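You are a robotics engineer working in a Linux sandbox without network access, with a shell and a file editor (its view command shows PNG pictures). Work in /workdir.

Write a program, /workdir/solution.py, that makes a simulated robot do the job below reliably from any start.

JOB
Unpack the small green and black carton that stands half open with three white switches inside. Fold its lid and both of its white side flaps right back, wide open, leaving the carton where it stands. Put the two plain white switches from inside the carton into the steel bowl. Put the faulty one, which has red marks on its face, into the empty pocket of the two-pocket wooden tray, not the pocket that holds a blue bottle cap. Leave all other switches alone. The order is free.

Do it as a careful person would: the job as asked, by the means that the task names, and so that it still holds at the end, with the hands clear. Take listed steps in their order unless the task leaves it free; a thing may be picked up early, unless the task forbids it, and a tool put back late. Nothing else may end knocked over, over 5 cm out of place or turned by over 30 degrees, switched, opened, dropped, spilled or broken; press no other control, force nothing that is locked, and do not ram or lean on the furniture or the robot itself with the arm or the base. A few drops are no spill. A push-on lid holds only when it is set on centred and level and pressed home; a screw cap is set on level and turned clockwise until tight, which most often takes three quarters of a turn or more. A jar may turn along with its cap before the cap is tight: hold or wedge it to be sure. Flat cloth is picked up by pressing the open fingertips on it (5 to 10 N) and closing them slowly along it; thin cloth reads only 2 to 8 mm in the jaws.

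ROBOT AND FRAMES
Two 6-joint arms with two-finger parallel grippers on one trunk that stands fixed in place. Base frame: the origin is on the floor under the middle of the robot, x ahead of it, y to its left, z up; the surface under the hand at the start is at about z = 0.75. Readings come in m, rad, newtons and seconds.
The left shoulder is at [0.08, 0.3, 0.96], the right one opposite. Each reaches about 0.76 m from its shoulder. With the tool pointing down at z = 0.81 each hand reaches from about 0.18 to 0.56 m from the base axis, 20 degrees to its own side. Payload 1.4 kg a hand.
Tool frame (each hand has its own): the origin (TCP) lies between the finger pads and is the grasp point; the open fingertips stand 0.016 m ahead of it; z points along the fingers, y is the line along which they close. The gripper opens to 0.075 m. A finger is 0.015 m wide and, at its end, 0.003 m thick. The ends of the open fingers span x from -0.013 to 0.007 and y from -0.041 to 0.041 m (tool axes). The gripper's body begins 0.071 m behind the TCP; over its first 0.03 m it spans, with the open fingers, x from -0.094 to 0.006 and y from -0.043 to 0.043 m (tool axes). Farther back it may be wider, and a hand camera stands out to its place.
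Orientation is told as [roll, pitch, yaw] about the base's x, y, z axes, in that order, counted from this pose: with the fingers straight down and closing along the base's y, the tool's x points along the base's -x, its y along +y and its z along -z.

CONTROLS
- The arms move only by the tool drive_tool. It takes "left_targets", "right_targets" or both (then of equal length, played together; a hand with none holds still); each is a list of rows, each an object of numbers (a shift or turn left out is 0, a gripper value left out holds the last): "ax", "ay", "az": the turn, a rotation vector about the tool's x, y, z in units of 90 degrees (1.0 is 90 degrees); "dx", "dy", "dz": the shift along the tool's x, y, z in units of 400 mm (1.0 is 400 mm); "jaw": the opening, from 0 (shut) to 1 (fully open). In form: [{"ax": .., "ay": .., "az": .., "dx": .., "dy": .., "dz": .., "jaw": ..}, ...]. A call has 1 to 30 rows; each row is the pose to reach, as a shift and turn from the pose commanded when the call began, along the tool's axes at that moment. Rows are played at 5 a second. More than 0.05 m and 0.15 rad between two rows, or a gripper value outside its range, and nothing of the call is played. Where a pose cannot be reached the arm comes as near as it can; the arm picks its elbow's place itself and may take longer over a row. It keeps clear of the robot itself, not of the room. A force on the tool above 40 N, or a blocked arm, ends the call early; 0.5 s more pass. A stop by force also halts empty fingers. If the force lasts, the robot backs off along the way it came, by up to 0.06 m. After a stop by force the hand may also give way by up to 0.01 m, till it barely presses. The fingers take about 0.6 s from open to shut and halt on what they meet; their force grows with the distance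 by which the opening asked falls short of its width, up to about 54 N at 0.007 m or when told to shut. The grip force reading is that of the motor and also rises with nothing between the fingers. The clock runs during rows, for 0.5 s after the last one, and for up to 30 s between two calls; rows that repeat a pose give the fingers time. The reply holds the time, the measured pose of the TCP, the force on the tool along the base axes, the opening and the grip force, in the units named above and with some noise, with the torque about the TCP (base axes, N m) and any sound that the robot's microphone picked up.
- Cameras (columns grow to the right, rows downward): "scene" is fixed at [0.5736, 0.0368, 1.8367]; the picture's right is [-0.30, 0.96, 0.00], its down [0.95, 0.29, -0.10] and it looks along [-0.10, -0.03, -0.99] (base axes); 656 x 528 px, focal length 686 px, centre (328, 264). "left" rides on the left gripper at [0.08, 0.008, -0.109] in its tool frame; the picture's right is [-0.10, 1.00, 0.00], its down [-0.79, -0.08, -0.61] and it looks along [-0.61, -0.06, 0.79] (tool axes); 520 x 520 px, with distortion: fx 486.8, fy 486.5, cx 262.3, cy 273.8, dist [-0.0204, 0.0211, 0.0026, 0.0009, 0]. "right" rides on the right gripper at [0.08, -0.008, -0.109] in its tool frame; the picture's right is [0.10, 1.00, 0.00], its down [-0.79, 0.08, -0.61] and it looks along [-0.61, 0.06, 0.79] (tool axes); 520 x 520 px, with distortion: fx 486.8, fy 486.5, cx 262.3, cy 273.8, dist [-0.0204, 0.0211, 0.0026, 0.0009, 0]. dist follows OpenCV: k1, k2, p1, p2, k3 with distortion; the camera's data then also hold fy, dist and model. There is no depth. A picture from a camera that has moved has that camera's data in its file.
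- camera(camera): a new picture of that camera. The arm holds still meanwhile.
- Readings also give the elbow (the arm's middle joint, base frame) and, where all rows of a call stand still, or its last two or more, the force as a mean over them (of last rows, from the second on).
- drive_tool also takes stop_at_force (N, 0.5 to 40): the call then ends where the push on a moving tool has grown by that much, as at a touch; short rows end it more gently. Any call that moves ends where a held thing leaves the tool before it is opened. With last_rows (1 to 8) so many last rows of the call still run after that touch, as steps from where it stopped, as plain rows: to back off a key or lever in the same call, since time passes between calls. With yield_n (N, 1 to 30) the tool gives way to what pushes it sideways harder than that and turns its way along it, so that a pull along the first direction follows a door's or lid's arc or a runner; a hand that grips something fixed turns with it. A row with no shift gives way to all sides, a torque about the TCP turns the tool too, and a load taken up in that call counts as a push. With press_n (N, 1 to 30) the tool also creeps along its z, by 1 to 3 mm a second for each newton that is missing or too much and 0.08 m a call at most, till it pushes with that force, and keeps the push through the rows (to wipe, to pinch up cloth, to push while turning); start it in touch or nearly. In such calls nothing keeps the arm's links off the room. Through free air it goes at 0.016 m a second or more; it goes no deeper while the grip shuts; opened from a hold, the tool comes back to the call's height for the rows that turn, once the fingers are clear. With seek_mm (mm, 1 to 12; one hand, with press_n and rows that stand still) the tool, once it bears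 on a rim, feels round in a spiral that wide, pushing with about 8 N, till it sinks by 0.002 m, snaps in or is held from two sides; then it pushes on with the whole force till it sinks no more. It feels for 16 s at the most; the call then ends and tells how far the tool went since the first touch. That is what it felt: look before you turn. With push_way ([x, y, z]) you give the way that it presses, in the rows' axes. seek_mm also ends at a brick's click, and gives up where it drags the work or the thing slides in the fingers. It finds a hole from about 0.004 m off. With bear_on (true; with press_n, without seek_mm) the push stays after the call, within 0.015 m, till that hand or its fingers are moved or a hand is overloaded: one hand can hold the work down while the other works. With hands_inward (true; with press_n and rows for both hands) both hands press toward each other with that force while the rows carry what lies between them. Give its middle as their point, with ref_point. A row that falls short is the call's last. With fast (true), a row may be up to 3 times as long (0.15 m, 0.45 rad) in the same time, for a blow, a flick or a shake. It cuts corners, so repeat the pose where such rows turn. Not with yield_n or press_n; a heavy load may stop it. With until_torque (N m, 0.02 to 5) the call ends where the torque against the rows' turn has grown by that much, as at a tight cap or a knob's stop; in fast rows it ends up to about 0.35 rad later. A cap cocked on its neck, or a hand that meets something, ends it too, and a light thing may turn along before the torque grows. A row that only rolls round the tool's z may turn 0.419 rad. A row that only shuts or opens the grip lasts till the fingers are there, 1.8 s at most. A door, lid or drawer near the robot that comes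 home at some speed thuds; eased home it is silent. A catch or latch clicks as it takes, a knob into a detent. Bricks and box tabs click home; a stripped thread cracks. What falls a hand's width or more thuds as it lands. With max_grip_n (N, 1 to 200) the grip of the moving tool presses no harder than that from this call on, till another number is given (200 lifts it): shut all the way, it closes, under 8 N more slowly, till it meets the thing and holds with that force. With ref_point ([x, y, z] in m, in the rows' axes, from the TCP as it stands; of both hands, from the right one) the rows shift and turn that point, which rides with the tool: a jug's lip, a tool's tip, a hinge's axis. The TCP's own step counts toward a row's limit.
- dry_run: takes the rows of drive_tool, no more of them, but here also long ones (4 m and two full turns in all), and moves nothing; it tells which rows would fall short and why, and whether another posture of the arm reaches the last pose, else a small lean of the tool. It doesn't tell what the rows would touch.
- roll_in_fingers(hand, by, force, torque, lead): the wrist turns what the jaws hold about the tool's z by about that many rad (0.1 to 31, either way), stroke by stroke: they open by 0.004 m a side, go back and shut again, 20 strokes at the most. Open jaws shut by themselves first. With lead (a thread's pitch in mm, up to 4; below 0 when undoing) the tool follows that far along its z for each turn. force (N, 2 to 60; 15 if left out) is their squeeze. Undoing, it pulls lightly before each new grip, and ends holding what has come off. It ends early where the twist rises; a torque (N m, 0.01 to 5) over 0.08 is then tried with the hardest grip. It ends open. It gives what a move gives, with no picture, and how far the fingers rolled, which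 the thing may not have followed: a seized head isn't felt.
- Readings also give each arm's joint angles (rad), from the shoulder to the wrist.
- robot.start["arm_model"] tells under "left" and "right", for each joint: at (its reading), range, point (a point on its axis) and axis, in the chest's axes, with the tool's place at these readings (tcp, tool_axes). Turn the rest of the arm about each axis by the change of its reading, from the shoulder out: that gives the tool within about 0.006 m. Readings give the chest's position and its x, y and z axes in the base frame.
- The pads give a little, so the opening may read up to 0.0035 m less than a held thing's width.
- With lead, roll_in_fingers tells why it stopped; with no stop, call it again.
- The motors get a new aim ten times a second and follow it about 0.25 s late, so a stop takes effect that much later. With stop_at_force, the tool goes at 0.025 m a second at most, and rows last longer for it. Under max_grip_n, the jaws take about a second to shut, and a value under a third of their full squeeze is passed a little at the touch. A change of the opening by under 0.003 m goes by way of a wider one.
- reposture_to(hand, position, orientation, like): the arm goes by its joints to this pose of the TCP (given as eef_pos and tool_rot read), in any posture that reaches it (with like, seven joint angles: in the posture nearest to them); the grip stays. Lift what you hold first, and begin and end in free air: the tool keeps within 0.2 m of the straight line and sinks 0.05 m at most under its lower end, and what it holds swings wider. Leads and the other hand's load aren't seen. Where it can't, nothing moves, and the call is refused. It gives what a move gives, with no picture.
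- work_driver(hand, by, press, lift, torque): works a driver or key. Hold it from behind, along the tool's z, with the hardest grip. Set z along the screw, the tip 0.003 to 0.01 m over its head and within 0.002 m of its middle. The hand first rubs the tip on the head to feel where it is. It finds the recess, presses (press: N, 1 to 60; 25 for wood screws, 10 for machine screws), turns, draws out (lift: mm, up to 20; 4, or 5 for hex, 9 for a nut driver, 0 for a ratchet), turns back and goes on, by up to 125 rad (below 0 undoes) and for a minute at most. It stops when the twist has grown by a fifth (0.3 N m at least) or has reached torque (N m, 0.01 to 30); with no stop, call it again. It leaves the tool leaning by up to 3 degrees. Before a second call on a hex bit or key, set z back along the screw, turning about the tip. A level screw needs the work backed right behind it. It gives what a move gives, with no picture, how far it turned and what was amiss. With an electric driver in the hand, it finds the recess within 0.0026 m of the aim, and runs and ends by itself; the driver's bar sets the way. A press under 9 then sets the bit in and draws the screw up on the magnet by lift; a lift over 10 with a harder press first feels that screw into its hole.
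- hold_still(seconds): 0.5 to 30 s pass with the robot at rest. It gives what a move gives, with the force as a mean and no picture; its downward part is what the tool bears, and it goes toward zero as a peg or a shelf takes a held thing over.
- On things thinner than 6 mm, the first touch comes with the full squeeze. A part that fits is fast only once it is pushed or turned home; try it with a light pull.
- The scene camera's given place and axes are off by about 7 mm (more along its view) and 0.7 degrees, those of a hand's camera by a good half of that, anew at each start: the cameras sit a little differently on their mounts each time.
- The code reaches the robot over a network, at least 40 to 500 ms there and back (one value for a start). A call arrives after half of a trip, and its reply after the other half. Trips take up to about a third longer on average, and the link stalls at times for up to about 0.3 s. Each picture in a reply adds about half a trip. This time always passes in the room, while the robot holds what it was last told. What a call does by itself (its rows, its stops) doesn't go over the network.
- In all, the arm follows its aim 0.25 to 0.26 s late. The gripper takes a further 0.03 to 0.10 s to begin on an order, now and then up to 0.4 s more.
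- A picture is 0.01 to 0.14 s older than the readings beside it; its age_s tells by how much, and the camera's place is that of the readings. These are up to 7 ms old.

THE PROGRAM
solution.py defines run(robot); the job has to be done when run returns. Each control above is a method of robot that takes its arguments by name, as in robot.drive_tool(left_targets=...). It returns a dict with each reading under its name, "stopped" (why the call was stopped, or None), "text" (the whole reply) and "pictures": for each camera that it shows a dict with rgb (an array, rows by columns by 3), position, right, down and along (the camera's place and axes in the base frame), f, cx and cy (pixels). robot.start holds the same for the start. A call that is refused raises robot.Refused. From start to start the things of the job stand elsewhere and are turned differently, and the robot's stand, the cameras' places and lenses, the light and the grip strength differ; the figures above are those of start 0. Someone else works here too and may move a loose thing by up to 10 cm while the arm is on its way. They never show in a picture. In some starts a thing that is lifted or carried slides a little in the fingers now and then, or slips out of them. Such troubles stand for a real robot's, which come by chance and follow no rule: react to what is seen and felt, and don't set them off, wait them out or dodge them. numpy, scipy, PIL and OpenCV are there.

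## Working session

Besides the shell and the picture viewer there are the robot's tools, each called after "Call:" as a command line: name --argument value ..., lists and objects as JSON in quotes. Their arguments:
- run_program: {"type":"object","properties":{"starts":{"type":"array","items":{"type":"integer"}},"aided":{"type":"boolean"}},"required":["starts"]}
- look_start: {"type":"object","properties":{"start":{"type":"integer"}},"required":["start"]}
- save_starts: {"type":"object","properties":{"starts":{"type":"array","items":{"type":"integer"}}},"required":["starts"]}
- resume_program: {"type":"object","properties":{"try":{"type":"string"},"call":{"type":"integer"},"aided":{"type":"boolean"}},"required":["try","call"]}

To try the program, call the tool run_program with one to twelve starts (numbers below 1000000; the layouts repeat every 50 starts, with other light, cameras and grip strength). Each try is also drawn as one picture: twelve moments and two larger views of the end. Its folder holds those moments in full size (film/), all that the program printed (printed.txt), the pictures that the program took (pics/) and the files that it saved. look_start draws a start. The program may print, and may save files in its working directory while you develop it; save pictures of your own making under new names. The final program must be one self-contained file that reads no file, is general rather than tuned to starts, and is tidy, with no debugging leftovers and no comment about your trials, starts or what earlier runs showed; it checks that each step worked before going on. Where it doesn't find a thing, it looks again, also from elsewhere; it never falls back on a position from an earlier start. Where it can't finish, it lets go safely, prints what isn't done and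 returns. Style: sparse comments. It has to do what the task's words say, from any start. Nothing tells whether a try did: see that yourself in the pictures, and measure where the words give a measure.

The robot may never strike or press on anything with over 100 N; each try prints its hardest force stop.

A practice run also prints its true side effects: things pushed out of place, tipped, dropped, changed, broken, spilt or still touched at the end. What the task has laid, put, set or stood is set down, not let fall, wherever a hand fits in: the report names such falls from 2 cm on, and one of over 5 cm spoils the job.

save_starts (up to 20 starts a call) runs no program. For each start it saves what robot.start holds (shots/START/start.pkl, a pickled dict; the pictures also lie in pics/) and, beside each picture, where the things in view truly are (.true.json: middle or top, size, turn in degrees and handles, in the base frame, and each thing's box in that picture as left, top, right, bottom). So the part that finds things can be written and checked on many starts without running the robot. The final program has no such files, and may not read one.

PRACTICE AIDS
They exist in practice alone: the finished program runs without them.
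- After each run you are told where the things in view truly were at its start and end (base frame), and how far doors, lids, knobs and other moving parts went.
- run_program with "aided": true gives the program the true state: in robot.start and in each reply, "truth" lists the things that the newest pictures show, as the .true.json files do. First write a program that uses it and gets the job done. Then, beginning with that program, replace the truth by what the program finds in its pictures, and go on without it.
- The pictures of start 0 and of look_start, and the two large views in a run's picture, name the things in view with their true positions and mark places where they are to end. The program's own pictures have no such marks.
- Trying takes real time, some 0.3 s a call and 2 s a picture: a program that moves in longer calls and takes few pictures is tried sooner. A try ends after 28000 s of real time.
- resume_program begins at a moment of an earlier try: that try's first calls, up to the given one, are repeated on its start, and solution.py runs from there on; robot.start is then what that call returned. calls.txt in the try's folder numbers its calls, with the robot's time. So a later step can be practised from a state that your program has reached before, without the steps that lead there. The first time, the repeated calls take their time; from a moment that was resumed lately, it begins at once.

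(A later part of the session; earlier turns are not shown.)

```bash
cd /workdir; cat src/d_arm.py src/e_plan.py
```

```text
# ---------------------------------------------------------------- arms

FRICTION = rad([0.1, 0.55, 0.35, 0.3, 0.25, 0.2])
# Joint offsets, the shift between the scene camera's world and the robot's, and the shift of the hand camera.
ERROR_SIGMA = np.r_[rad([1.3, 1.3, 1.3, 1.5, 1.5, 3.0]), 0.015, 0.015, 0.002, 0.0015, 0.0015, 0.0015]


class Chain:
    """Closed-form kinematics over the angles yaw, upper arm, elbow, wrist, side and roll."""

    def __init__(self, model, chest):
        pt, axes = np.array(model["point"]) + chest, np.array(model["axis"])
        R, tcp = square(np.array(model["tool_axes"]).T), np.array(model["tcp"]) + chest
        wrist = pt[6] + axes[6] * ((pt[5] - pt[6]) @ axes[6])
        self.base = pt[0, :2]
        self.shoulder = np.array([np.linalg.norm(pt[1, :2] - self.base), pt[1, 2]])
        self.links = np.linalg.norm([pt[3] - pt[1], pt[4] - pt[3], wrist - pt[4]], axis=1)
        self.wrist = R.T @ (wrist - tcp)
        q = self.angles(tcp, R)
        side = np.array([-np.sin(q[0]), np.cos(q[0]), 0])
        used = [0, 1, 3, 4, 5, 6]
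        sign = np.sign((axes[used] * [UP, -side, side, side, np.cross(R[:, 2], side), R[:, 2]]).sum(1))
        room = np.array(model["range"])[used] - np.array(model["at"])[used, None]
        self.limits = np.sort(q[:, None] + sign[:, None] * room, axis=1)
        self.limits[2, 0] = rad(8)

    def angles(self, p, R):
        l1, l2, l3 = self.links
        w = p + R @ self.wrist
        d, a = w[..., :2] - self.base, R[..., 2]
        yaw = np.arctan2(d[..., 1], d[..., 0])
        c, s = np.cos(yaw), np.sin(yaw)
        side = np.arcsin(np.clip(a[..., 1] * c - a[..., 0] * s, -1, 1))
        pitch = np.arctan2(-a[..., 2], a[..., 0] * c + a[..., 1] * s)
        r = np.linalg.norm(d, axis=-1) - self.shoulder[0] - l3 * np.cos(pitch)
        z = w[..., 2] - self.shoulder[1] + l3 * np.sin(pitch)
        elbow = np.arccos(np.clip((r * r + z * z - l1 * l1 - l2 * l2) / (2 * l1 * l2), -1, 1))
        upper = np.arctan2(z, r) + np.arctan2(l2 * np.sin(elbow), l1 + l2 * np.cos(elbow))
        x0 = -np.stack([np.sin(pitch) * c, np.sin(pitch) * s, np.cos(pitch)], -1)
        roll = np.arctan2((np.cross(x0, R[..., 0]) * a).sum(-1), (x0 * R[..., 0]).sum(-1))
        return np.stack([yaw, upper, elbow, pitch + upper - elbow, side, roll], -1)

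    def joints(self, q):
        """Shoulder, elbow and the two points of the wrist."""
        slopes = np.cumsum(q[..., 1:4] * [1, -1, -1], -1)
        steps = np.stack([np.cos(slopes), np.sin(slopes)], -1) * self.links[:, None]
        r, z = np.moveaxis(self.shoulder + np.cumsum(np.insert(steps, 0, 0, axis=-2), -2), -1, 0)
        return np.stack([self.base[0] + r * np.cos(q[..., :1]), self.base[1] + r * np.sin(q[..., :1]), z], -1)

    def pose(self, q):
        yaw, upper, elbow, wrist, side, roll = np.moveaxis(q, -1, 0)
        R = about(2, yaw) @ about(1, wrist - upper + elbow - np.pi / 2) @ about(0, side) @ DOWN_POSE @ about(2, roll)
        return self.joints(q)[..., 3, :] - R @ self.wrist, R


class Arm:
    """Angles q are as the motors read them; poses are true ones, as far as the arm's errors are known."""

    def __init__(self, robot, name):
        self.robot, self.name, self.side = robot, name, 1 if name == "left" else -1
        self.chain = Chain(robot.start["arm_model"][name], np.array(robot.start["chest position"]))
        self.error, self.doubt = np.zeros(12), np.diag(ERROR_SIGMA ** 2)
        self.read(robot.start)
        self.goal, self.lead, self.sent, self.opening = self.q, np.zeros(6), self.reading, JAW

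    def read(self, reply):
        roll, pitch, yaw = reply[self.name + "_tool_rot"]
        R = about(2, yaw) @ about(1, pitch) @ about(0, roll) @ DOWN_POSE
        self.reading = np.array(reply[self.name + "_eef_pos"]), R
        self.q, self.width = self.chain.angles(*self.reading), reply[self.name + "_grip_width"]

    def pose(self, q=None, error=None):
        error = self.error if error is None else error
        p, R = self.chain.pose((self.q if q is None else q) + error[:6])
        return p + error[6:9], R

    def camera(self, mount, error):
        p, R = self.pose(error=error)
        return p + R @ (mount[0] + error[9:]), R @ mount[1]

    def angles(self, p, R):
        return self.chain.angles(p - self.error[6:9], R) - self.error[:6]

    def room(self, q):
        """How far the angles are from the joints' limits and from the stretched arm."""
        return np.minimum(q - self.chain.limits[:, 0], self.chain.limits[:, 1] - q).min(-1)

    def raised(self, q, height):
        """The hand higher up, and tilted so much more that it stays within reach."""
        p, R = self.pose(q)
        height = np.asarray(height, float)[..., None]
        across = np.stack([np.sin(q[..., 0]), -np.cos(q[..., 0]), 0 * q[..., 0]], -1)
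        return self.angles(p + height * UP, rot(1.3 * height * across) @ R)

    def send(self, qs, **options):
        p, R = self.chain.pose(qs)
        for i in range(0, len(qs), 30):
            p0, R0 = self.sent
            steps = np.c_[(p[i:i + 30] - p0) @ R0 / 0.4, rvec(R0.T @ R[i:i + 30]) / (np.pi / 2)].tolist()
            rows = [dict(zip(("dx", "dy", "dz", "ax", "ay", "az"), step), jaw=float(self.opening / JAW)) for step in steps]
            reply = self.robot.drive_tool(**{self.name + "_targets": rows}, **options)
            self.read(reply)
            self.sent = p[i + len(rows) - 1], R[i + len(rows) - 1]
            if reply["stopped"]:
                self.goal, self.lead, self.sent = self.q, np.zeros(6), self.reading
                raise Retry(f"the {self.name} arm was stopped: {reply['stopped']}")

    def between(self, vias, pace):
        """Angles from via to via, in steps of at most pace metres."""
        path = [vias[0]]
        for a, b in zip(vias, vias[1:]):
            p, R = self.chain.pose(span(a, b, 9))
            turn = np.linalg.norm(rvec(np.swapaxes(R[:-1], 1, 2) @ R[1:]), axis=1).max()
            longest = max(np.linalg.norm(np.diff(p, axis=0), axis=1).max() / pace, turn / min(6 * pace, 0.11))
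            path += list(span(a, b, int(8 * longest) + 2)[1:])

    def follow(self, vias, pace=0.03):
        """Each joint is led by its friction in the way that it turns."""
        path = self.between([self.goal, *vias], pace)
        path = np.r_[path[:-1], path[-1] + np.outer([0.4, 0.1, 0, 0], path[-2] - path[-1])]
        aims = []
        for q, step in zip(path[1:], np.diff(path, axis=0)):
            self.lead = np.clip(self.lead + 4 * step, -FRICTION, FRICTION)
            aims.append(q + self.lead)
        self.goal = path[-1]
        self.send(np.array(aims))

    def miss(self):
        return self.pose(self.goal)[0] - self.pose()[0]

    def settle(self, near=0.002):
        """Works off what friction left of the way, by those joints first that needn't turn back."""
        for _ in range(5):
            miss = self.miss()
            if not near < np.linalg.norm(miss) < 0.015:
                return
            J = (self.pose(self.q + 1e-4 * np.eye(6))[0] - self.pose()[0]).T * 1e4
            weight = np.ones(6)
            for _ in range(2):
                step = weight * (J.T @ np.linalg.solve((J * weight) @ J.T + 0.002 * np.eye(3), miss))
                weight = np.where(step * self.lead < 0, 0.15, 1.0)
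            back = (step * self.lead < 0) & (np.abs(step) * np.linalg.norm(J, axis=0) > 0.001)
            self.lead = np.where(back, np.sign(step) * FRICTION, self.lead + step)
            self.send(np.array([self.goal + self.lead] * 2))

    def jaws(self, opening):
        self.opening = opening
        self.send(np.array([self.goal + self.lead] * 3))


# ---------------------------------------------------------------- planning

FAR = 0.03
TIP = np.array([0.001, 0.0, 0.016])
CAMERA = np.array([0.08, 0.0, -0.109])
GRASP_OPENING = 0.0085
RELEASE_OPENING = 0.004


class Room:
    """Obstacles: flat plates with half their thickness, and round things by their profile."""

    def __init__(self, plates, rounds=(), floor=TABLE):
        self.plates, self.rounds, self.floor = list(plates), list(rounds), floor
        planes = []
        for q, half in self.plates:
            n = np.cross(q[2] - q[0], q[3] - q[1])
            normals = np.r_[np.cross(np.roll(q, -1, 0) - q, n), [n]]
            normals /= np.linalg.norm(normals, axis=1)[:, None]
            planes.append(np.c_[normals, (normals * q[[0, 1, 2, 3, 0]]).sum(1)])
        self.planes = np.float32(planes)

    def distance(self, P, reach):
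        out = np.full(len(P), reach, np.float32)
        x, y, z = np.float32(P.T).copy()

        def near(lo, hi):
            lo, hi = lo - reach, hi + reach
            return np.flatnonzero((z < hi[2]) & (x > lo[0]) & (x < hi[0]) & (y > lo[1]) & (y < hi[1]))

        for (q, half), planes in zip(self.plates, self.planes):
            k = near(q.min(0) - half, q.max(0) + half)
            d = planes[:, :3] @ [x[k], y[k], z[k]] - planes[:, 3:]
            beside, off = d[:4].max(0), np.abs(d[4]) - half
            gap = np.hypot(np.maximum(beside, 0), np.maximum(off, 0)) + np.minimum(np.maximum(beside, off), 0)
            out[k] = np.minimum(out[k], gap)
        for s, profile in self.rounds:
            wide, top = np.max(profile, axis=0)
            k = near(np.r_[s[:2] - wide, 0], np.r_[s[:2] + wide, TABLE + top])
            r, h = np.hypot(x[k] - s[0], y[k] - s[1]), z[k] - TABLE
            for (r0, h0), (r1, h1) in zip(profile, profile[1:]):
                t = np.clip(((r - r0) * (r1 - r0) + (h - h0) * (h1 - h0)) / ((r1 - r0) ** 2 + (h1 - h0) ** 2), 0, 1)
                out[k] = np.minimum(out[k], np.hypot(r - r0 - t * (r1 - r0), h - h0 - t * (h1 - h0)))
        return out

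    def clearance(self, p, R, balls):
        P = p[..., None, :] + balls[:, :3] @ np.swapaxes(R, -1, -2)
        gap = self.distance(P.reshape(-1, 3), FAR + balls[:, 3].max()).reshape(P.shape[:-1])
        gap = np.minimum(gap, np.where(balls[:, 3] > 0, P[..., 2] - self.floor, FAR))
        return np.minimum((gap - balls[:, 3]).min(-1), FAR)

    def hand_clearance(self, p, R, width):
        """The gripper's body is given less credit, as its shape is known only roughly."""
        return np.minimum(self.clearance(p, R, finger_balls(width)), self.clearance(p, R, body_balls(width)) - 0.001)


def switch_plate(s):
    return world(s, rect(SWITCH[0], s[4], s[3] + s[5])), s[5]


def switch_balls(half):
    P = grid(np.linspace(-1, 1, 7), [-1, 0, 1], [-1, 1]).T * half
    return np.c_[P, np.zeros(len(P))]


def strain(arm, q):
    """A nearly stretched arm is imprecise."""
    return np.where(arm.room(q) > 0.08, (np.maximum(rad(36) - q[..., 2], 0) / rad(5)) ** 2, np.inf)


def cheapest(cost, clearance, wanted=0.01, least=0.0):
    """The candidate with the lowest cost once its lack of clearance is added: that sum, its index, its clearance."""
    best = (np.inf, None, None)
    order = np.argsort(cost)[:min(np.isfinite(cost).sum(), 6000)]
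    for k in np.split(order, range(200, len(order), 200)):
        if len(k) == 0 or cost[k[0]] >= best[0]:
            break
        gap = clearance(k)
        total = np.where(gap > least, cost[k] + (np.maximum(wanted - gap, 0) / 0.002) ** 2, np.inf)
        if total.min() < best[0]:
            best = total.min(), k[total.argmin()], gap[total.argmin()]
    return best


def heading_to(arm, P):
    return np.arctan2(P[1] - arm.chain.base[1], P[0] - arm.chain.base[0])


def easy_tilt(arm, P):
    """The least tilt at which the arm reaches the place with ease."""
    tilts = rad(np.arange(0, 90, 2))
    q = arm.angles(np.array([P[0], P[1], TABLE + 0.02]), facing(heading_to(arm, P), tilts))
    return tilts[np.argmin(strain(arm, q) + tilts * 20)]


class Plan:
    def __init__(self, arm, cost, gap, q):
        self.arm, self.cost, self.gap, self.q = arm, cost, gap, q


def plan_view(arm, room, P, distance, lowest):
    """A pose from which the hand camera looks down steeply at P, past the fingers."""
    heading, tilt, off, back = grid(rad(np.arange(-30, 31, 10)), rad(np.arange(8, 61, 4)), rad([20, 25, 30, 35]), [1, 1.15, 1.3])
    R = facing(heading_to(arm, P) + heading, tilt)
    p = P - turned(R, CAMERA + (distance * back)[:, None] * np.c_[-np.sin(off), 0 * off, np.cos(off)])
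    q = arm.angles(p, R)
    cost = strain(arm, q) + ((tilt + off - rad(34)) / rad(7)) ** 2 + ((heading + heading_to(arm, P) / 2) / rad(12)) ** 2
    cost = np.where(p[:, 2] > lowest, cost + ((off - rad(26)) / rad(6)) ** 2 + ((back - 1) / 0.2) ** 2, np.inf)
    total, k, gap = cheapest(cost, lambda k: room.hand_clearance(p[k], R[k], JAW), wanted=FAR, least=0.015)
    return None if k is None else Plan(arm, total, gap, q[k])


def plan_grasp(arm, room, s, ideal_tilt):
    tilt, lean, twist, along, flip = grid(rad(np.arange(4, 66, 3)), rad(np.arange(-15, 16, 5)), rad([-14, -7, 0, 7, 14]),
                                          np.arange(-0.018, 0.019, 0.003), [0, np.pi])
    width = 2 * (s[4] + GRASP_OPENING)
    R = about(2, s[2] + flip + twist) @ about(0, lean) @ facing(0.0, tilt)
    low = 0.005 + np.abs(np.sin(lean)) * width / 2 + 0.006 * np.sin(tilt)
    q = arm.angles(world(s, np.c_[along, 0 * along, s[3] + low]) - R @ TIP, R)
    middle = along * np.cos(flip) - 0.008 * np.tan(tilt)
    cost = (lean / rad(6)) ** 2 + (twist / rad(6)) ** 2 + (middle / 0.007) ** 2 + ((tilt - ideal_tilt) / rad(8)) ** 2
    swept = np.abs(np.sin(twist)) * 0.012

    def clearance(k):
        gap = room.hand_clearance(*arm.pose(arm.raised(q[k, None], [0, 0.025, 0.06])), width).min(1)
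        return np.minimum(gap, GRASP_OPENING - swept[k])

    total, k, gap = cheapest(cost + strain(arm, q), clearance, wanted=0.008)
    return None if k is None else Plan(arm, total, gap, q[k])


class Hold:
    """Where a gripped switch sits in the tool's frame."""

    def __init__(self, s, p, R, faulty):
        self.half, self.faulty = np.array([SWITCH[0], s[4], s[5]]), faulty
        self.p = R.T @ (world(s, [0, 0, s[3] + s[5]]) - p) * [1, 0, 1]
        up = R[2] * [1, 0, 1] / np.hypot(R[2, 0], R[2, 2])
        self.R = np.c_[np.cross([0, 1, 0], up), [0, 1, 0], up]
        self.balls = switch_balls(self.half)
        self.balls[:, :3] = self.balls[:, :3] @ self.R.T + self.p

    def fits(self, width):
        return -0.006 < width - 2 * self.half[1] < 0.004


def plan_place(arm, room, hold, spots, ground):
    """spots are rows of x, y, yaw and a cost; ground gives the height of what lies under points."""
    n, pitch, bank = grid(range(len(spots)), rad([-36, -24, -16, -8, 0, 8, 16, 24]), rad([-45, -33, -22, -11, 0, 11, 22, 33, 45]))
    x, y, yaw, cost = spots[n.astype(int)].T
    lying = about(2, yaw) @ about(1, pitch) @ about(0, bank)
    corners = grid([-1, 1], [-1, 1], [-1]).T * hold.half @ np.swapaxes(lying, 1, 2)
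    z = (ground(corners[..., :2] + np.c_[x, y][:, None]) - corners[..., 2]).max(1)
    R = lying @ hold.R.T
    q = arm.angles(np.c_[x, y, z] - R @ hold.p, R)
    cost = cost + (pitch / rad(12)) ** 2 + (bank / rad(12)) ** 2 + ((z - z.min()) / 0.006) ** 2
    plates = Room(room.plates)

    def clearance(k):
        p, R = arm.pose(arm.raised(q[k, None], [0, 0.02, 0.045, 0.07]))
        hand = room.hand_clearance(p, R, 2 * (hold.half[1] + RELEASE_OPENING))
        return np.minimum(hand, plates.clearance(p, R, hold.balls)).min(1)

    total, k, gap = cheapest(cost + strain(arm, q), clearance, wanted=0.009, least=-0.001)
    if k is None:
        return None
    plan = Plan(arm, total, gap, q[k])
    plan.lie = np.array([x[k], y[k], yaw[k], z[k] - hold.half[2] - TABLE, *hold.half[1:]])
    plan.info = np.degrees([pitch[k], bank[k]])
    return plan


def spots_around(P, heading, along, aside, weight):
    dx, dy, yaw = grid(along, aside, heading + rad(np.arange(-72, 73, 12)))
    c, s = np.cos(yaw), np.sin(yaw)
    return np.c_[P[0] + c * dx - s * dy, P[1] + s * dx + c * dy, yaw, weight(dx, dy)]


def plan_push(arm, room, carton, leaf, beyond):
    """Shut fingers enter beside the leaf and carry it round its hinge; room holds all but the leaf."""
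    places, radii = ([-0.06, -0.03, 0.0, 0.03, 0.06], [0.05, 0.07]) if leaf == LID else ([-0.01, 0.01, 0.03], [0.05])
    heading, tilt, roll, along, r = grid(rad(np.arange(-45, 46, 15)), rad(np.arange(15, 66, 5)), rad(np.arange(-90, 91, 30)),
                                         places, radii)
    R = facing(heading_to(arm, carton) + heading, tilt, roll)[:, None]
    angles = np.r_[carton[leaf], np.linspace(carton[leaf], LEAF_OPEN[leaf], 9)]
    inward = np.r_[0.035, np.full(7, 0.001), 0.001 - beyond / 2, 0.001 - beyond]
    P = world(carton, leaf_point(leaf, angles, r[:, None], along[:, None], inward))
    way = world(carton, leaf_point(leaf, angles, 0, 0)) - world(carton, leaf_point(leaf, angles, 0, 0, 1.0))
    corners = grid([-0.006, 0.006], [-0.003, 0.003], [0]).T
    ahead = (turned(np.swapaxes(R, -1, -2), way) @ corners.T).max(-1)
    q = arm.angles(P - ahead[..., None] * way - R @ TIP, R)
    cost = strain(arm, q).max(1) + (roll / rad(60)) ** 2 + (heading / rad(30)) ** 2 + ((r - 0.07) / 0.015) ** 2
    leaves = [Room((world(carton, f), 0.001) for f in leaf_faces(leaf, a)) for a in angles]
    shank = np.array([b for b in finger_balls(0) if b[2] < -0.015])

    def clearance(k):
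        p, R = arm.pose(np.concatenate([arm.raised(q[k, :1], [0.03, 0.06]), q[k, ::3]], 1))
        gap = np.minimum(room.hand_clearance(p, R, 0).min(1) - 0.004, leaves[0].hand_clearance(p[:, :3], R[:, :3], 0).min(1))
        for i in (1, 2, 3):
            gap = np.minimum(gap, leaves[3 * i].clearance(p[:, i + 2], R[:, i + 2], body_balls(0)) + 0.005)
        return np.minimum(gap, leaves[-1].clearance(p[:, -1], R[:, -1], shank))

    total, k, gap = cheapest(cost, clearance, wanted=0.012)
    return None if k is None else Plan(arm, total, gap, q[k])
```

```bash
cd /workdir; cat src/f_job.py
```

```text
# ---------------------------------------------------------------- the job

DRIFT = np.r_[rad([0.1, 0.15, 0.15, 0.2, 0.2, 0.25]), 0.0007, 0.0007, 0.0005, 0.0001, 0.0001, 0.0001]
RED = 0.07


def best_of(plans, what):
    plans = [plan for plan in plans if plan]
    if not plans:
        raise Retry(f"no safe way to {what}")
    return min(plans, key=lambda plan: plan.cost)


class Job:
    def __init__(self, robot):
        self.robot, self.rng = robot, np.random.default_rng(0)
        self.left, self.right = self.arms = Arm(robot, "left"), Arm(robot, "right")
        self.things, self.scores = {}, {}
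        self.loose, self.in_bowl, self.in_tray = [], [], []
        self.opened, self.aligned = set(), set()
        self.holds = {}

    # ------------------------------------------------------------ moving

    def room(self, without=None, floor=TABLE):
        plates, rounds = [switch_plate(s) for s in self.loose + self.in_bowl if s is not without], []
        if "carton" in self.things:
            s = self.things["carton"]
            leaves = [f for leaf in LEAF_NAME if leaf is not without for f in leaf_faces(leaf, s[leaf])]
            plates += [(world(s, f), 0.001) for f in walls(0.0615, 0.099, 0.065) + leaves]
        if "tray" in self.things:
            s = self.things["tray"]
            plates += [(world(s, f), 0.0045) for f in walls(0.0905, 0.047, 0.051)] + [(world(s, walls(0, 0.047, 0.05)[0]), 0.003)]
        for name, profile in (("bowl", BOWL_WALL), ("cup", CUP_WALL)):
            if name in self.things:
                rounds.append((self.things[name], profile))
        return Room(plates, rounds, floor)

    def travel(self, arm, q):
        """Goes to q over the lowest level at which the way is clear."""
        room, hold = self.room(floor=TABLE + 0.02), self.holds.get(arm)
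        ends = np.array([arm.goal, q])
        heights = arm.pose(ends)[0][:, 2]
        for level in np.arange(heights.min(), 1.1, 0.015):
            vias = [*arm.raised(ends, np.maximum(level - heights, 0)), q]
            p, R = arm.pose(arm.between([arm.goal, *vias], 0.012))
            gap = room.hand_clearance(p, R, arm.width)
            if hold:
                gap = np.minimum(gap, room.clearance(p, R, hold.balls))
            if gap.min() > min(0.018, gap[0], gap[-1]) - 0.002:
                break
        arm.follow(vias, 0.022 if hold else 0.035)

    def park(self, arm, aside=0.0):
        q = arm.chain.angles(np.array([0.27 - aside, arm.side * (0.4 + aside), 1.0]), facing(arm.side * (0.35 + 4 * aside), 0.26))
        if np.abs(arm.goal - q).max() > 0.01:
            self.travel(arm, q)

    # ------------------------------------------------------------ looking

    def scene_view(self):
        view = View(self.robot.camera(camera="scene")["pictures"]["scene"])
        cube = grid([-1, 1], [-1, 1], [-1, 1]).T
        for arm in self.arms:
            p, R = arm.pose()
            joints = arm.chain.joints(arm.q + arm.error[:6]) + arm.error[6:9]
            for a, b in zip(joints, joints[1:]):
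                view.mask(np.r_[a + 0.03 * cube, b + 0.03 * cube], 6)
            balls = body_balls(arm.width)
            view.mask(p + np.r_[finger_balls(arm.width), balls[balls[:, 0] < 0]][:, :3] @ R.T, 12)
            view.mask(p + balls[balls[:, 0] >= 0, :3] @ R.T, 12)
        return view

    def tool_view(self, arm, pic=None):
        """A picture of the hand camera, with the camera's pose in the tool's frame."""
        view = View(pic or self.robot.camera(camera=arm.name)["pictures"][arm.name])
        p, R = arm.reading
        view.pose = R.T @ (view.pose[0] - p), R.T @ view.pose[1]
        return view

    def find_mount(self, arm):
        """The outline of the fingers tells how the camera sits on the hand."""
        def fitted(view):
            model = finger_model(arm.width)
            shift = Marks(view, model).best_shift(view, 30, 3)[1]
            x = -view.pose[1] @ np.r_[shift / view.pixels_per_metre(np.zeros(3)), 0]
            return Fit(view, lambda x: (model, (view.pose[0] + x, view.pose[1])), x, [0.004] * 3, [12, 10, 8, 6, 4, 3, 3],
                       prior=np.zeros(3), spacing=4)

        fits = [fitted(self.tool_view(arm, self.robot.start["pictures"][arm.name]))]
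        arm.follow([arm.raised(arm.goal, 0.1)])
        if fits[0].score < 0.75:
            arm.follow([arm.angles(np.array([0.4, arm.side * 0.4, 1.08]), facing(arm.side * 0.26, 1.2))])
            fits.append(fitted(self.tool_view(arm)))
        best = max(fits, key=lambda fit: fit.score)
        if best.score > 0.5:
            arm.error[9:] = best.x

    def hand_view(self, arm):
        view = self.tool_view(arm)
        view.mount = view.pose
        view.pose = view.mount[0] + arm.error[9:], view.mount[1]
        fingers = finger_balls(arm.width)[:, :3]
        for part in (fingers[fingers[:, 1] >= 0], fingers[fingers[:, 1] <= 0], grid([-0.094, 0.008], [-0.07, 0.07], [-0.06, -0.075]).T):
            view.mask(part, 10)
        if arm in self.holds:
            view.mask(self.holds[arm].balls[:, :3], 25)
        view.pose = arm.camera(view.mount, arm.error)
        return view

    def align(self, arm, view, name, sigma, anew=False):
        """Fits the arm's errors and a thing's place together to a picture of the hand camera."""
        error, doubt = arm.error.copy(), arm.doubt + np.diag(DRIFT ** 2)
        if anew:
            error[:9], doubt = 0, np.diag(ERROR_SIGMA ** 2)
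        root, s, sigma = np.linalg.cholesky(doubt), self.things[name], np.array(sigma)
        n = 12 + len(s)

        def build(z):
            return MODEL[name](s + sigma * z[12:]), arm.camera(view.mount, error + root @ z[:12])

        def centre(z):
            return view.project(world(s + sigma * z[12:], 0.05 * UP), arm.camera(view.mount, error + root @ z[:12]))

        def shifted(z, reach):
            merit, duv = Marks(view, *build(z), spacing=10, margin=30).best_shift(view, reach, 3)
            J = np.array([centre(z + 0.01 * d) - centre(z) for d in np.eye(n)]).T * 100
            return merit, z + np.linalg.pinv(J) @ duv

        seeds = np.r_[np.zeros((1, n)), self.rng.normal(size=(40 if anew else 6, n))]
        rough = sorted((shifted(z, 120 if anew else 30) for z in seeds), key=lambda r: -r[0])[:3 if anew else 2]
        loose = np.r_[np.ones(12), sigma > 0]
        fit = max((Fit(view, build, shifted(z, 15)[1], loose, [12, 9, 6, 4, 3, 2.5], prior=np.zeros(n)) for _, z in rough),
                  key=lambda f: f.score)
        self.note("align", arm, view, name, fit, s + sigma * fit.x[12:])
        if fit.score < 0.5 or fit.marks.hit.sum() < 25 or np.linalg.norm(fit.x) > 7:
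            return False
        posterior = np.linalg.inv(fit.information + np.eye(len(fit.information)))[:12, :12]
        arm.error, arm.doubt = error + root @ fit.x[:12], root @ posterior @ root.T
        self.things[name] = s + sigma * fit.x[12:]
        view.pose = arm.camera(view.mount, arm.error)
        return True

    def note(self, *what):
        pass

    def align_carton(self, arm, view, anew=False):
        """The loose switches keep their places relative to the carton."""
        before = self.things["carton"]
        if not self.align(arm, view, "carton", [0.0015, 0.0015, 0.012, 0.07, 0.07, 0.07], anew):
            return False
        after = self.things["carton"]
        for s in self.loose:
            s[:3] = *world(after, local(before, frame(s)[0]))[:2], s[2] + after[2] - before[2]
        return True

    def look_at(self, arm, P, distance):
        """Brings the hand camera over P, and makes sure of the arm's errors by the carton."""
        if arm not in self.aligned and distance < 0.3:
            self.look_at(arm, world(self.things["carton"], 0.06 * UP), 0.3)
        lowest = TABLE + (0.12 if arm in self.aligned else 0.24)
        self.travel(arm, best_of([plan_view(arm, self.room(), P, distance, lowest)], "take a look").q)
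        view = self.hand_view(arm)
        if not self.align_carton(arm, view, arm not in self.aligned):
            self.aligned.discard(arm)
            raise Retry(f"the {arm.name} hand doesn't see the carton where it was")
        self.aligned.add(arm)
        return view

    def track(self, view, name):
        """Whether the thing is seen, at its last place or another."""
        fits = []
        if name in self.things:
            fits = search(view, MODEL[name], [self.things[name]], 0.008, SIGMA[name])
        if not fits or fits[0].score < 0.75 * self.scores[name]:
            fits = sorted(fits + FINDER[name](view, self.things)[:1], key=lambda fit: -fit.score)
        self.note("track", view, name, fits)
        if not fits or fits[0].score < 0.42 or fits[0].marks.share < 0.25:
            return False
        self.things[name], self.scores[name] = fits[0].x, fits[0].score
        return True

    def survey(self):
        missing = list(MODEL)
        for aside in (0.0, 0.08):
            for arm in self.arms:
                self.park(arm, aside)
            view = self.scene_view()
            missing = [name for name in missing if not self.track(view, name)]
            if not missing:
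                break
        if set(missing) - {"cup"}:
            raise Retry("can't see the " + " or the ".join(missing))
        return view

    def cover(self):
        return [f for name in ("carton", "tray") for f in MODEL[name](self.things[name])[1]]

    def find_switches(self, view):
        c = self.things["carton"]
        seeds = [(*world(c, (x, y, 0))[:2], c[2] + a, 0.002, *SWITCH[1:]) for x in (-0.025, 0, 0.025)
                 for y in np.linspace(-0.075, 0.075, 7) for a in rad(np.arange(0, 180, 15))]
        seeds += [(*s[:2], s[2] + a, *s[3:]) for s in self.relayed for a in rad(np.arange(0, 180, 15))]
        fits = distinct(search(view, switch_model, seeds, 0.014, SIGMA["switch"], keep=16, cover=self.cover(), blur=1), 0.022)
        self.note("switches", view, fits)
        return [fit.x for fit in fits if fit.score > 0.45 and fit.marks.share > 0.4]

    # ------------------------------------------------------------ the carton

    def check_leaves(self, arm):
        """Measures the lid and the flap on this arm's side."""
        view = self.look_at(arm, world(self.things["carton"], (0.03, arm.side * 0.04, 0.06)), 0.3)
        leaves = (LID, LEFT_FLAP if arm is self.left else RIGHT_FLAP)
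        for leaf in leaves:
            self.things["carton"][leaf] = scan_leaf(view, self.things["carton"], leaf)
        self.align_carton(arm, view)
        self.opened -= set(leaves)
        self.opened |= {leaf for leaf in leaves if self.things["carton"][leaf] > LEAF_OPEN[leaf] - rad(5)}

    def open_leaf(self, leaf):
        def plan(arms, beyond):
            room = self.room(without=leaf)
            return best_of([plan_push(arm, room, self.things["carton"], leaf, beyond) for arm in arms], "open the " + LEAF_NAME[leaf])

        arm = plan({LEFT_FLAP: [self.left], RIGHT_FLAP: [self.right], LID: self.arms}[leaf], 0).arm
        self.check_leaves(arm)
        for beyond in (0.001, 0.003, 0.006):
            if leaf in self.opened:
                return
            arm.opening = 0.0
            self.travel(arm, arm.raised(plan([arm], beyond).q[0], 0.06))
            if not self.align_carton(arm, self.hand_view(arm)):
                raise Retry("the carton isn't where it was")
            q = plan([arm], beyond).q
            arm.follow([*arm.raised(q[0], [0.06, 0.03]), *q], 0.012)
            arm.settle()
            self.note("pushed", arm, leaf)
            self.things["carton"][leaf] = LEAF_OPEN[leaf]
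            arm.follow([arm.raised(arm.goal, 0.04)], 0.02)
            arm.opening = JAW
            self.check_leaves(arm)

    # ------------------------------------------------------------ the switches

    def pick(self, arm, s, faulty, tilt):
        def plan():
            return best_of([plan_grasp(arm, self.room(without=s), s, tilt)], "grasp the switch")

        view = self.look_at(arm, world(s, (s[3] + 0.017) * UP), 0.24)
        seeds = [s + (0, 0, a, 0, 0, 0) for a in rad([-10, 0, 10])]
        fit = search(view, switch_model, seeds, 0.012, SIGMA["switch"], cover=self.cover())[0]
        self.note("close", view, fit, s, redness(view, fit.x, self.cover()))
        if fit.score < 0.4:
            raise Retry("the switch isn't where it was")
        s[:] = fit.x
        arm.opening = 2 * (s[4] + GRASP_OPENING)
        self.travel(arm, arm.raised(plan().q, 0.08))
        if not self.align_carton(arm, self.hand_view(arm)):
            raise Retry("the carton isn't where it was")
        grasp = plan()
        q = grasp.q
        arm.follow(arm.raised(q, [0.08, 0.055, 0.03, 0.015, 0]), 0.012)
        arm.settle()
        self.note("at switch", arm, grasp)
        arm.jaws(0.0)
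        hold = Hold(s, *arm.pose(), faulty)
        if not hold.fits(arm.width):
            raise Retry("the fingers missed the switch")
        self.holds[arm] = hold
        self.loose = [other for other in self.loose if other is not s]
        self.relayed = [other for other in self.relayed if np.linalg.norm(other[:2] - s[:2]) > 0.03]
        arm.follow(arm.raised(q, [0.015, 0.03, 0.055, 0.09]), 0.012)

    def plan_for(self, arm, target):
        hold, room = self.holds[arm], self.room()
        if target == "bowl":
            s = self.things["bowl"]
            aside, weight = [-0.018, -0.012, 0.012, 0.018], lambda dx, dy: ((np.abs(dy) - 0.018) / 0.003) ** 2
            if self.in_bowl:
                aside, weight = np.arange(-0.028, 0.029, 0.004), lambda dx, dy: 0 * dx
            spots = spots_around(s, heading_to(arm, s), [-0.006, 0, 0.006, 0.012], aside, weight)
            return plan_place(arm, room, hold, spots, lambda P: TABLE + np.interp(
                np.linalg.norm(P - s[:2], axis=-1), *np.transpose(BOWL_WALL), right=0.1))
        if target == "tray":
            P = world(self.things["tray"], (POCKET, 0, 0))
            heading = (self.things["tray"][2] + np.pi / 4) % (np.pi / 2) - np.pi / 4
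            spots = spots_around(P, heading, np.arange(-0.008, 0.009, 0.002), [-0.002, 0, 0.002], lambda dx, dy: 0 * dx)
            return plan_place(arm, room, hold, spots, lambda P: np.full(P.shape[:-1], TABLE + 0.005))
        c = self.things["carton"]
        spots = np.array([(*world(c, (-0.112, y, 0))[:2], c[2], ((y - 0.06) / 0.03) ** 2) for y in np.arange(-0.04, 0.081, 0.02)])
        return plan_place(arm, room, hold, spots, lambda P: np.full(P.shape[:-1], TABLE))

    def put(self, arm, target):
        def plan():
            return best_of([self.plan_for(arm, target)], "put the switch down at the " + target)

        self.travel(arm, arm.raised(plan().q, 0.075))
        view = self.hand_view(arm)
        if target == "table":
            seen = self.align_carton(arm, view)
        else:
            seen = self.align(arm, view, target, [0.006, 0.006, 0.025 * (target == "tray")])
        if not seen:
            raise Retry(f"the {target} isn't where it was")
        place = plan()
        arm.follow(arm.raised(place.q, [0.07, 0.045, 0.02, 0.008, -0.001]), 0.01)
        arm.settle(0.003)
        self.note("at place", arm, place)
        if not self.holds[arm].fits(arm.width):
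            raise Retry("the switch has left the fingers")
        arm.jaws(2 * (self.holds.pop(arm).half[1] + RELEASE_OPENING))
        {"bowl": self.in_bowl, "tray": self.in_tray, "table": self.relayed}[target].append(place.lie)
        arm.follow(arm.raised(place.q, [0.008, 0.02, 0.045, 0.075]), 0.012)
        arm.opening = JAW

    def next_switch(self, view):
        wanted = 3 - len(self.in_bowl) - len(self.in_tray)
        self.loose = self.find_switches(view)[:wanted]
        if not self.loose:
            raise Retry("can't see a switch")
        if not self.in_tray:
            red = [redness(view, s, self.cover()) for s in self.loose]
            self.note("red", red)
            s = self.loose[np.argmax(red)]
            self.pick(self.right, s, True, rad(27))
            return self.put(self.right, "tray")
        tilt = np.clip(easy_tilt(self.left, self.things["bowl"]), rad(27), rad(48))
        plans = [(plan_grasp(self.left, self.room(without=s), s, tilt), s) for s in self.loose]
        plan, s = min(plans, key=lambda pair: pair[0].cost if pair[0] else np.inf)
        if plan and plan.cost < 15 and plan.gap > 0.004:
            self.pick(self.left, s, False, tilt)
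            return self.put(self.left, "bowl")
        self.pick(self.right, s, False, rad(35))
        self.put(self.right, "table")

    def recover(self):
        for arm in self.arms:
            if arm in self.holds and not self.holds[arm].fits(arm.width):
                del self.holds[arm]
            if arm not in self.holds and arm.opening < arm.width:
                arm.jaws(min(arm.width + 2 * RELEASE_OPENING, JAW))
            low = TABLE + 0.11 - arm.pose()[0][2]
            if low > 0:
                arm.follow(arm.raised(arm.goal, [low / 3, 2 * low / 3, low]), 0.012)

    def step(self):
        view = self.survey()
        for arm, hold in list(self.holds.items()):
            return self.put(arm, "tray" if hold.faulty else "bowl" if arm is self.left else "table")
        for leaf in (LEFT_FLAP, RIGHT_FLAP, LID):
            if leaf not in self.opened:
                return self.open_leaf(leaf)
        if len(self.in_bowl) + len(self.in_tray) < 3:
            return self.next_switch(view)
        return True

    def run(self):
        self.relayed = []
        for arm in self.arms:
            self.find_mount(arm)
        troubles = 0
        while troubles < 4:
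            try:
                if self.step():
                    return print("Done.")
            except Retry as trouble:
                print("Looking again:", trouble)
                troubles += 1
                self.recover()


def run(robot):
    Job(robot).run()
```

```bash
cd /workdir; cat dev/dbg.py dev/t6.py dev/mont.py; ls runs/013_start8 runs/013_start8/*; cat shots/0/pics/000_scene.true.json | head -150
```

```text
import numpy as np, cv2, pickle, json
def draw(view, marks, scale=1, box=None):
    im = cv2.resize((view.rgb * (0.6 + 0.4 * view.free[..., None])).astype('u1'), None, fx=scale, fy=scale, interpolation=cv2.INTER_CUBIC)
    for m in marks:
        for uv, h in zip(m.uv, m.hit):
            cv2.circle(im, tuple(np.round(((uv + .5) * scale - .5) * 8).astype(int)), 9, (0, 120, 255) if h > 0.5 else (255, 0, 0), -1, cv2.LINE_AA, 3)
    return im
def sheet(ims, cols, name):
    h = max(i.shape[0] for i in ims); w = max(i.shape[1] for i in ims)
    W = np.zeros((h * ((len(ims) + cols - 1) // cols), w * cols, 3), 'u1')
    for k, i in enumerate(ims): W[k // cols * h:k // cols * h + i.shape[0], k % cols * w:k % cols * w + i.shape[1]] = i
    cv2.imwrite(name, W[:, :, ::-1])
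def things(T):
    g=lambda n:[t for t in T if t['name']==n]; o={}
    try:
        lid=g('small pale green carton lid')[0]; fl=g('small pale green carton left flap')[0]; fr=g('small pale green carton right flap')[0]
        a,b=np.array(fl['pivot']),np.array(fr['pivot']); yaw=np.arctan2(-(a-b)[0],(a-b)[1]); c=(a+b)/2
        o['carton']=np.array([c[0],c[1],yaw,*np.radians([lid['now'],fl['now'],fr['now']])])
    except IndexError: pass
    for k,n in (('bowl','steel bowl'),('cup','plastic cup')):
        if g(n): o[k]=np.array([*g(n)[0]['centre'][:2],0])
    if g('divided wooden tray'): t=g('divided wooden tray')[0]; o['tray']=np.array([*t['centre'][:2],np.radians((t['yaw']+360)%360-180)])
    o['sw']=[t for t in T if t['name'] in('piano switch','red-crossed returned switch')]
    return o
def shot(s):
    return pickle.load(open(f'/workdir/shots/{s}/start.pkl','rb')),things(json.load(open(f'/workdir/shots/{s}/pics/000_scene.true.json'))['things'])
def install(G, spy, out, images='dbg'):
    import os; os.makedirs(images, exist_ok=True)
    def P(*a): print(f"[{len(spy.log)-1} t{spy.last['t']:.0f}]", *a, file=out, flush=True)
    def mm(x): return (np.array(x) * 1e3).round(1).tolist()
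    def dg(x): return np.degrees(x).round(1).tolist()
    def T(): return things(spy.truth or [])
    def sws(): return [(t['name'][:3], t['centre'], t.get('yaw'), t.get('tilt')) for t in T()['sw']]
    def save(view, marks, tag): cv2.imwrite(f'{images}/{len(spy.log)-1:03}_{tag}.jpg', draw(view, marks)[:, :, ::-1], [1, 92])
    def note(job, kind, *a):
        if kind == 'align':
            arm, view, name, fit, s = a; t = T().get(name)
            P('align', arm.name, name, f'sc {fit.score:.2f} n {len(fit.marks.uv)} |z| {np.linalg.norm(fit.x):.1f} moved', mm((s - job.things[name])[:2]), 'ang', dg(s[2:]), 'true', dg(t[2:]) if t is not None else '')
            save(view, [fit.marks], name)
        elif kind == 'track':
            view, name, fits = a; t = T().get(name)
            P('track', name, [(round(float(f.score), 2), round(float(f.marks.share), 2), mm(f.x[:2] - t[:2]) if t is not None else mm(f.x[:2]), dg(f.x[2])) for f in fits])
        elif kind == 'switches':
            view, fits = a
            P('switches', [(round(float(f.score), 2), round(float(f.marks.share), 2), mm(f.x[:2]), dg(f.x[2])) for f in fits[:6]], sws()); save(view, [f.marks for f in fits[:5]], 'sw')
        elif kind == 'close':
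            view, fit, s, red = a
            P('close', round(fit.score, 2), round(fit.marks.share, 2), 'moved', mm((fit.x - s)[:2]), dg((fit.x - s)[2]), 'red', round(red, 3)); save(view, [fit.marks], 'close')
        elif kind in ('at switch', 'at place'):
            arm, plan = a; R = arm.pose()[1]
            P(kind, arm.name, f'cost {plan.cost:.1f} gap {plan.gap*1e3:.1f} tilt {np.degrees(np.arccos(-R[2,2])):.0f} elbow {np.degrees(arm.q[2]):.0f} miss', mm(arm.miss()), 'F', spy.last[arm.name + '_contact_force'], 'w', arm.width, getattr(plan, 'info', ''), mm(plan.lie[[0, 1, 3]]) if hasattr(plan, 'lie') else '')
        elif kind == 'pushed':
            arm, leaf = a; R = arm.pose()[1]
            P('pushed', arm.name, leaf, f'tilt {np.degrees(np.arccos(-R[2,2])):.0f} elbow {np.degrees(arm.q[2]):.0f} miss', mm(arm.miss()), 'err', dg(arm.error[:6]), mm(arm.error[6:]))
        else: P(kind, *[np.round(x, 3) if isinstance(x, (list, np.ndarray, float)) else x for x in a])
    G['Job'].note = note
    def pr(*a, **k):
        if out is not __import__('sys').stdout: print(*a, **k)
        P('>>>', *a)
    G['print'] = pr
import sys,time,glob; sys.path.insert(0,'dev')
from dbg import *
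for f in sorted(glob.glob('src/[a-e]_*.py')): exec(open(f).read())
class Rb: pass
def mkroom(T,sw=(),without=None,floor=TABLE):
    c=T['carton']
    pl=[(world(c,f),.001) for f in walls(.0615,.099,.065)+[f for l in LEAF_NAME if l!=without for f in leaf_faces(l,c[l])]]
    pl+=[(world(T['tray'],f),.0045) for f in walls(.0905,.047,.055)]+[(world(T['tray'],walls(0,.047,.052)[0]),.003)]
    return Room(pl+[switch_plate(s) for s in sw],[(T['bowl'],BOWL_WALL),(T['cup'],CUP_WALL)],floor)
def desc(p,q=None):
    if p is None: return 'NONE'
    q=p.q if p.q.ndim==1 else p.q[-1]; R=p.arm.pose(q)[1]
    return f"{p.arm.name[0]} c{p.cost:.0f} g{p.gap*1e3:.1f} t{np.degrees(np.arccos(-R[2,2])):.0f} e{np.degrees(q[2]):.0f}"+(f" pb{p.info.round().astype(int)} z{p.lie[3]*1e3:.0f}" if hasattr(p,'info') else '')
if __name__=='__main__':
  mode=sys.argv[1]
  for s in map(int,sys.argv[2:]):
    d,T=shot(s); rb=Rb(); rb.start=d; L,Rr=Arm(rb,'left'),Arm(rb,'right'); c=T['carton']; t0=time.time()
    T.setdefault('cup',np.r_[c[:2]+[-.12,.23],0]); T.setdefault('tray',np.r_[c[:2]+[-.04,-.26],0]); T['tray'][2]=0
    o=[f'{s} {c[:2].round(2)} b{(T["bowl"]-c[:3])[:2].round(2)}']
    for leaf,arms in ((LEFT_FLAP,[L]),(RIGHT_FLAP,[Rr]),(LID,[L,Rr])):
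        if 'p' in mode: o+=[desc(plan_push(a,mkroom(T,without=leaf),c,leaf,.002)) for a in arms]
        c[leaf]=LEAF_OPEN[leaf]
    sw=[np.array([c[0],c[1]+y,0,.002,.0135,.0085]) for y in (.05,0,-.05)]
    if 'g' in mode:
        o+=[desc(plan_grasp(a,mkroom(T,[w for j,w in enumerate(sw) if j!=i and j>=k]),sw[i],rad(30))) for a,i,k in ((L,0,0),(Rr,0,0),(Rr,1,1),(L,2,2),(Rr,2,2))]
    if 't' in mode:
        g=plan_grasp(Rr,mkroom(T,sw[2:]),sw[1],rad(25)); h=Hold(sw[1],*Rr.pose(g.q),True); P=world(T['tray'],[POCKET,0,0])
        o+=[desc(g),desc(plan_place(Rr,mkroom(T),h,spots_around(P,0,np.arange(-.008,.009,.002),[-.002,0,.002],lambda a,b:0*a),lambda P:0*P[...,0]+.755))]
    if 'b' in mode:
      for fl in (175,105):
        c[LEFT_FLAP]=rad(fl)
        B=T['bowl']; tl=np.clip(easy_tilt(L,B),rad(25),rad(48)); g=plan_grasp(L,mkroom(T,sw[1:]),sw[0],tl) 
        if g is None: w=np.array([c[0]-.113,c[1]+.03,0,0,.0135,.0085]); g=plan_grasp(L,mkroom(T),w,tl); h=Hold(w,*L.pose(g.q),False)
        else: h=Hold(sw[0],*L.pose(g.q),False)
        gr=lambda P:TABLE+np.interp(np.linalg.norm(P-B[:2],axis=-1),*np.array(BOWL_WALL).T,right=.1)
        p1=plan_place(L,mkroom(T),h,spots_around(B,heading_to(L,B),[-.006,0,.006,.012],[-.018,-.012,.012,.018],lambda a,b:((abs(b)-.018)/.003)**2),gr)
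        o+=[f'F{fl}',desc(p1)]
        if p1: o+=[desc(plan_place(L,mkroom(T,[p1.lie]),h,spots_around(B,heading_to(L,B),[-.006,0,.006,.012],np.arange(-.028,.029,.004),lambda a,b:0*a),gr))]
    print(*o,f'{time.time()-t0:.0f}s',sep=' | ',flush=True)
import sys
from PIL import Image
out=sys.argv[1]; cols=int(sys.argv[2]); sc=float(sys.argv[3]); fs=sys.argv[4:]
ims=[Image.open(f).convert('RGB') for f in fs]
ims=[i.resize((int(i.width*sc),int(i.height*sc)),Image.LANCZOS) for i in ims]
w=max(i.width for i in ims);h=max(i.height for i in ims)
W=Image.new('RGB',(w*cols,h*((len(ims)+cols-1)//cols)))
for k,i in enumerate(ims): W.paste(i,((k%cols)*w,(k//cols)*h))
W.save(out)
runs/013_start8/calls.txt
runs/013_start8/film.png
runs/013_start8/log.pkl
runs/013_start8/notes.txt
runs/013_start8/printed.txt
runs/013_start8/solution.py

runs/013_start8:
calls.txt
dbg
film
film.png
log.pkl
notes.txt
pics
printed.txt
solution.py

runs/013_start8/dbg:
007_carton.jpg
009_carton.jpg
014_carton.jpg
018_carton.jpg
020_carton.jpg
024_carton.jpg
028_carton.jpg
030_carton.jpg
035_carton.jpg
037_sw.jpg
039_carton.jpg
039_close.jpg
041_carton.jpg
047_tray.jpg
054_sw.jpg
056_carton.jpg
056_close.jpg
058_carton.jpg
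064_bowl.jpg
069_sw.jpg
071_carton.jpg
071_close.jpg
073_carton.jpg

runs/013_start8/film:
00_0s.png
01_17s.png
02_41s.png
03_57s.png
04_68s.png
05_95s.png
06_107s.png
07_145s.png
08_166s.png
09_186s.png
10_222s.png
11_225s.png

runs/013_start8/pics:
000_left.json
000_left.png
000_right.json
000_right.png
000_scene.json
000_scene.png
006_scene.json
006_scene.png
009_left.json
009_left.png
011_left.json
011_left.png
019_left.json
019_left.png
022_scene.json
022_scene.png
024_right.json
024_right.png
027_right.json
027_right.png
033_right.json
033_right.png
036_scene.json
036_scene.png
039_left.json
039_left.png
042_left.json
042_left.png
049_left.json
049_left.png
052_scene.json
052_scene.png
055_right.json
055_right.png
057_right.json
057_right.png
065_right.json
065_right.png
074_scene.json
074_scene.png
076_left.json
076_left.png
079_left.json
079_left.png
086_left.json
086_left.png
093_scene.json
093_scene.png
095_left.json
095_left.png
098_left.json
098_left.png
109_scene.json
109_scene.png
110_scene.json
110_scene.png
111_scene.json
111_scene.png
{"time_s": 0.0, "things": [{"name": "small pale green carton lid", "centre": [0.566, 0.015, 0.885], "handles": [[0.564, 0.015, 0.941]], "moves": "turns", "axis": [0.0, 1.0, 0.0], "pivot": [0.572, 0.015, 0.816], "now": 86.1, "shut_open": [0.0, 170.0], "box": [236, 290, 382, 354]}, {"name": "small pale green carton left flap", "centre": [0.517, 0.1, 0.842], "handles": [[0.522, 0.085, 0.876]], "moves": "turns", "axis": [-1.0, 0.0, 0.0], "pivot": [0.51, 0.114, 0.813], "now": 64.9, "shut_open": [0.0, 175.0], "box": [362, 276, 397, 332]}, {"name": "small pale green carton right flap", "centre": [0.517, -0.07, 0.842], "handles": [[0.522, -0.055, 0.876]], "moves": "turns", "axis": [1.0, 0.0, 0.0], "pivot": [0.51, -0.084, 0.813], "now":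 64.9, "shut_open": [0.0, 175.0], "box": [253, 237, 281, 297]}, {"name": "red-crossed returned switch", "centre": [0.51, 0.015, 0.76], "size": [0.058, 0.027, 0.017], "yaw": 180.0, "tilt": 0, "foot_top_z": [0.752, 0.769], "box": [309, 276, 335, 314]}, {"name": "divided wooden tray near part", "top": [0.514, -0.245, 0.755], "size": [0.083, 0.083], "yaw": -180.0}, {"name": "piano switch", "centre": [0.51, 0.065, 0.76], "size": [0.058, 0.027, 0.017], "yaw": 180.0, "tilt": 0, "foot_top_z": [0.752, 0.769], "box": [339, 286, 366, 324]}, {"name": "steel bowl", "centre": [0.635, 0.283, 0.773], "size": [0.12, 0.117, 0.046], "yaw": 0.0, "tilt": 0, "foot_top_z": [0.75, 0.796], "box": [427, 387, 507, 469]}, {"name": "piano switch", "centre": [0.51, -0.035, 0.76], "size": [0.058, 0.027, 0.017], "yaw": 180.0, "tilt": 0, "foot_top_z": [0.752, 0.769], "box": [278, 266, 305, 305]}, {"name": "plastic cup", "centre": [0.39, 0.245, 0.788], "size": [0.064, 0.062, 0.075], "yaw": -180.0, "tilt": 0, "foot_top_z": [0.75, 0.825], "box": [464, 242, 510, 285]}, {"name": "blue bottle cap", "centre": [0.422, -0.245, 0.763], "size": [0.035, 0.034, 0.016], "yaw": -180.0, "tilt": 0, "foot_top_z": [0.755, 0.771], "box": [172, 184, 195, 207]}, {"name": "divided wooden tray", "centre": [0.47, -0.245, 0.777], "size": [0.19, 0.103, 0.055], "yaw": -180.0, "tilt": 0, "foot_top_z": [0.75, 0.805], "box": [116, 154, 224, 290]}, {"name": "kitchen scale", "centre": [0.45, 0.475, 0.759], "size": [0.17, 0.22, 0.018], "yaw": -180.0, "tilt": 0, "foot_top_z": [0.75, 0.768], "box": [534, 299, 656, 418]}, {"name": "yellow duster", "centre": [0.575, -0.454, 0.757], "corners": [[0.653, -0.554, 0.751], [0.681, -0.378, 0.751], [0.46, -0.36, 0.753], [0.469, -0.536, 0.751]], "top_z": 0.78, "own_corners": [[0.681, -0.378, 0.751],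 [0.46, -0.36, 0.753], [0.469, -0.536, 0.751], [0.653, -0.554, 0.751]], "lies_open": 0.67, "box": [0, 170, 107, 324]}, {"name": "piano switch rocker", "centre": [0.51, 0.065, 0.771], "handles": [[0.502, 0.065, 0.773]], "moves": "turns", "axis": [0.0, -1.0, 0.0], "pivot": [0.51, 0.065, 0.769], "now": 0.0, "shut_open": [0.0, 10.0], "box": [345, 296, 359, 315]}, {"name": "piano switch rocker", "centre": [0.51, -0.035, 0.771], "handles": [[0.502, -0.035, 0.773]], "moves": "turns", "axis": [0.0, -1.0, 0.0], "pivot": [0.51, -0.035, 0.769], "now": 0.0, "shut_open": [0.0, 10.0], "box": [284, 277, 298, 295]}, {"name": "piano switch rocker", "centre": [0.51, 0.015, 0.771], "handles": [[0.502, 0.015, 0.773]], "moves": "turns", "axis": [0.0, -1.0, 0.0], "pivot": [0.51, 0.015, 0.769], "now": 0.0, "shut_open": [0.0, 10.0], "box": [315, 287, 329, 305]}]}
```

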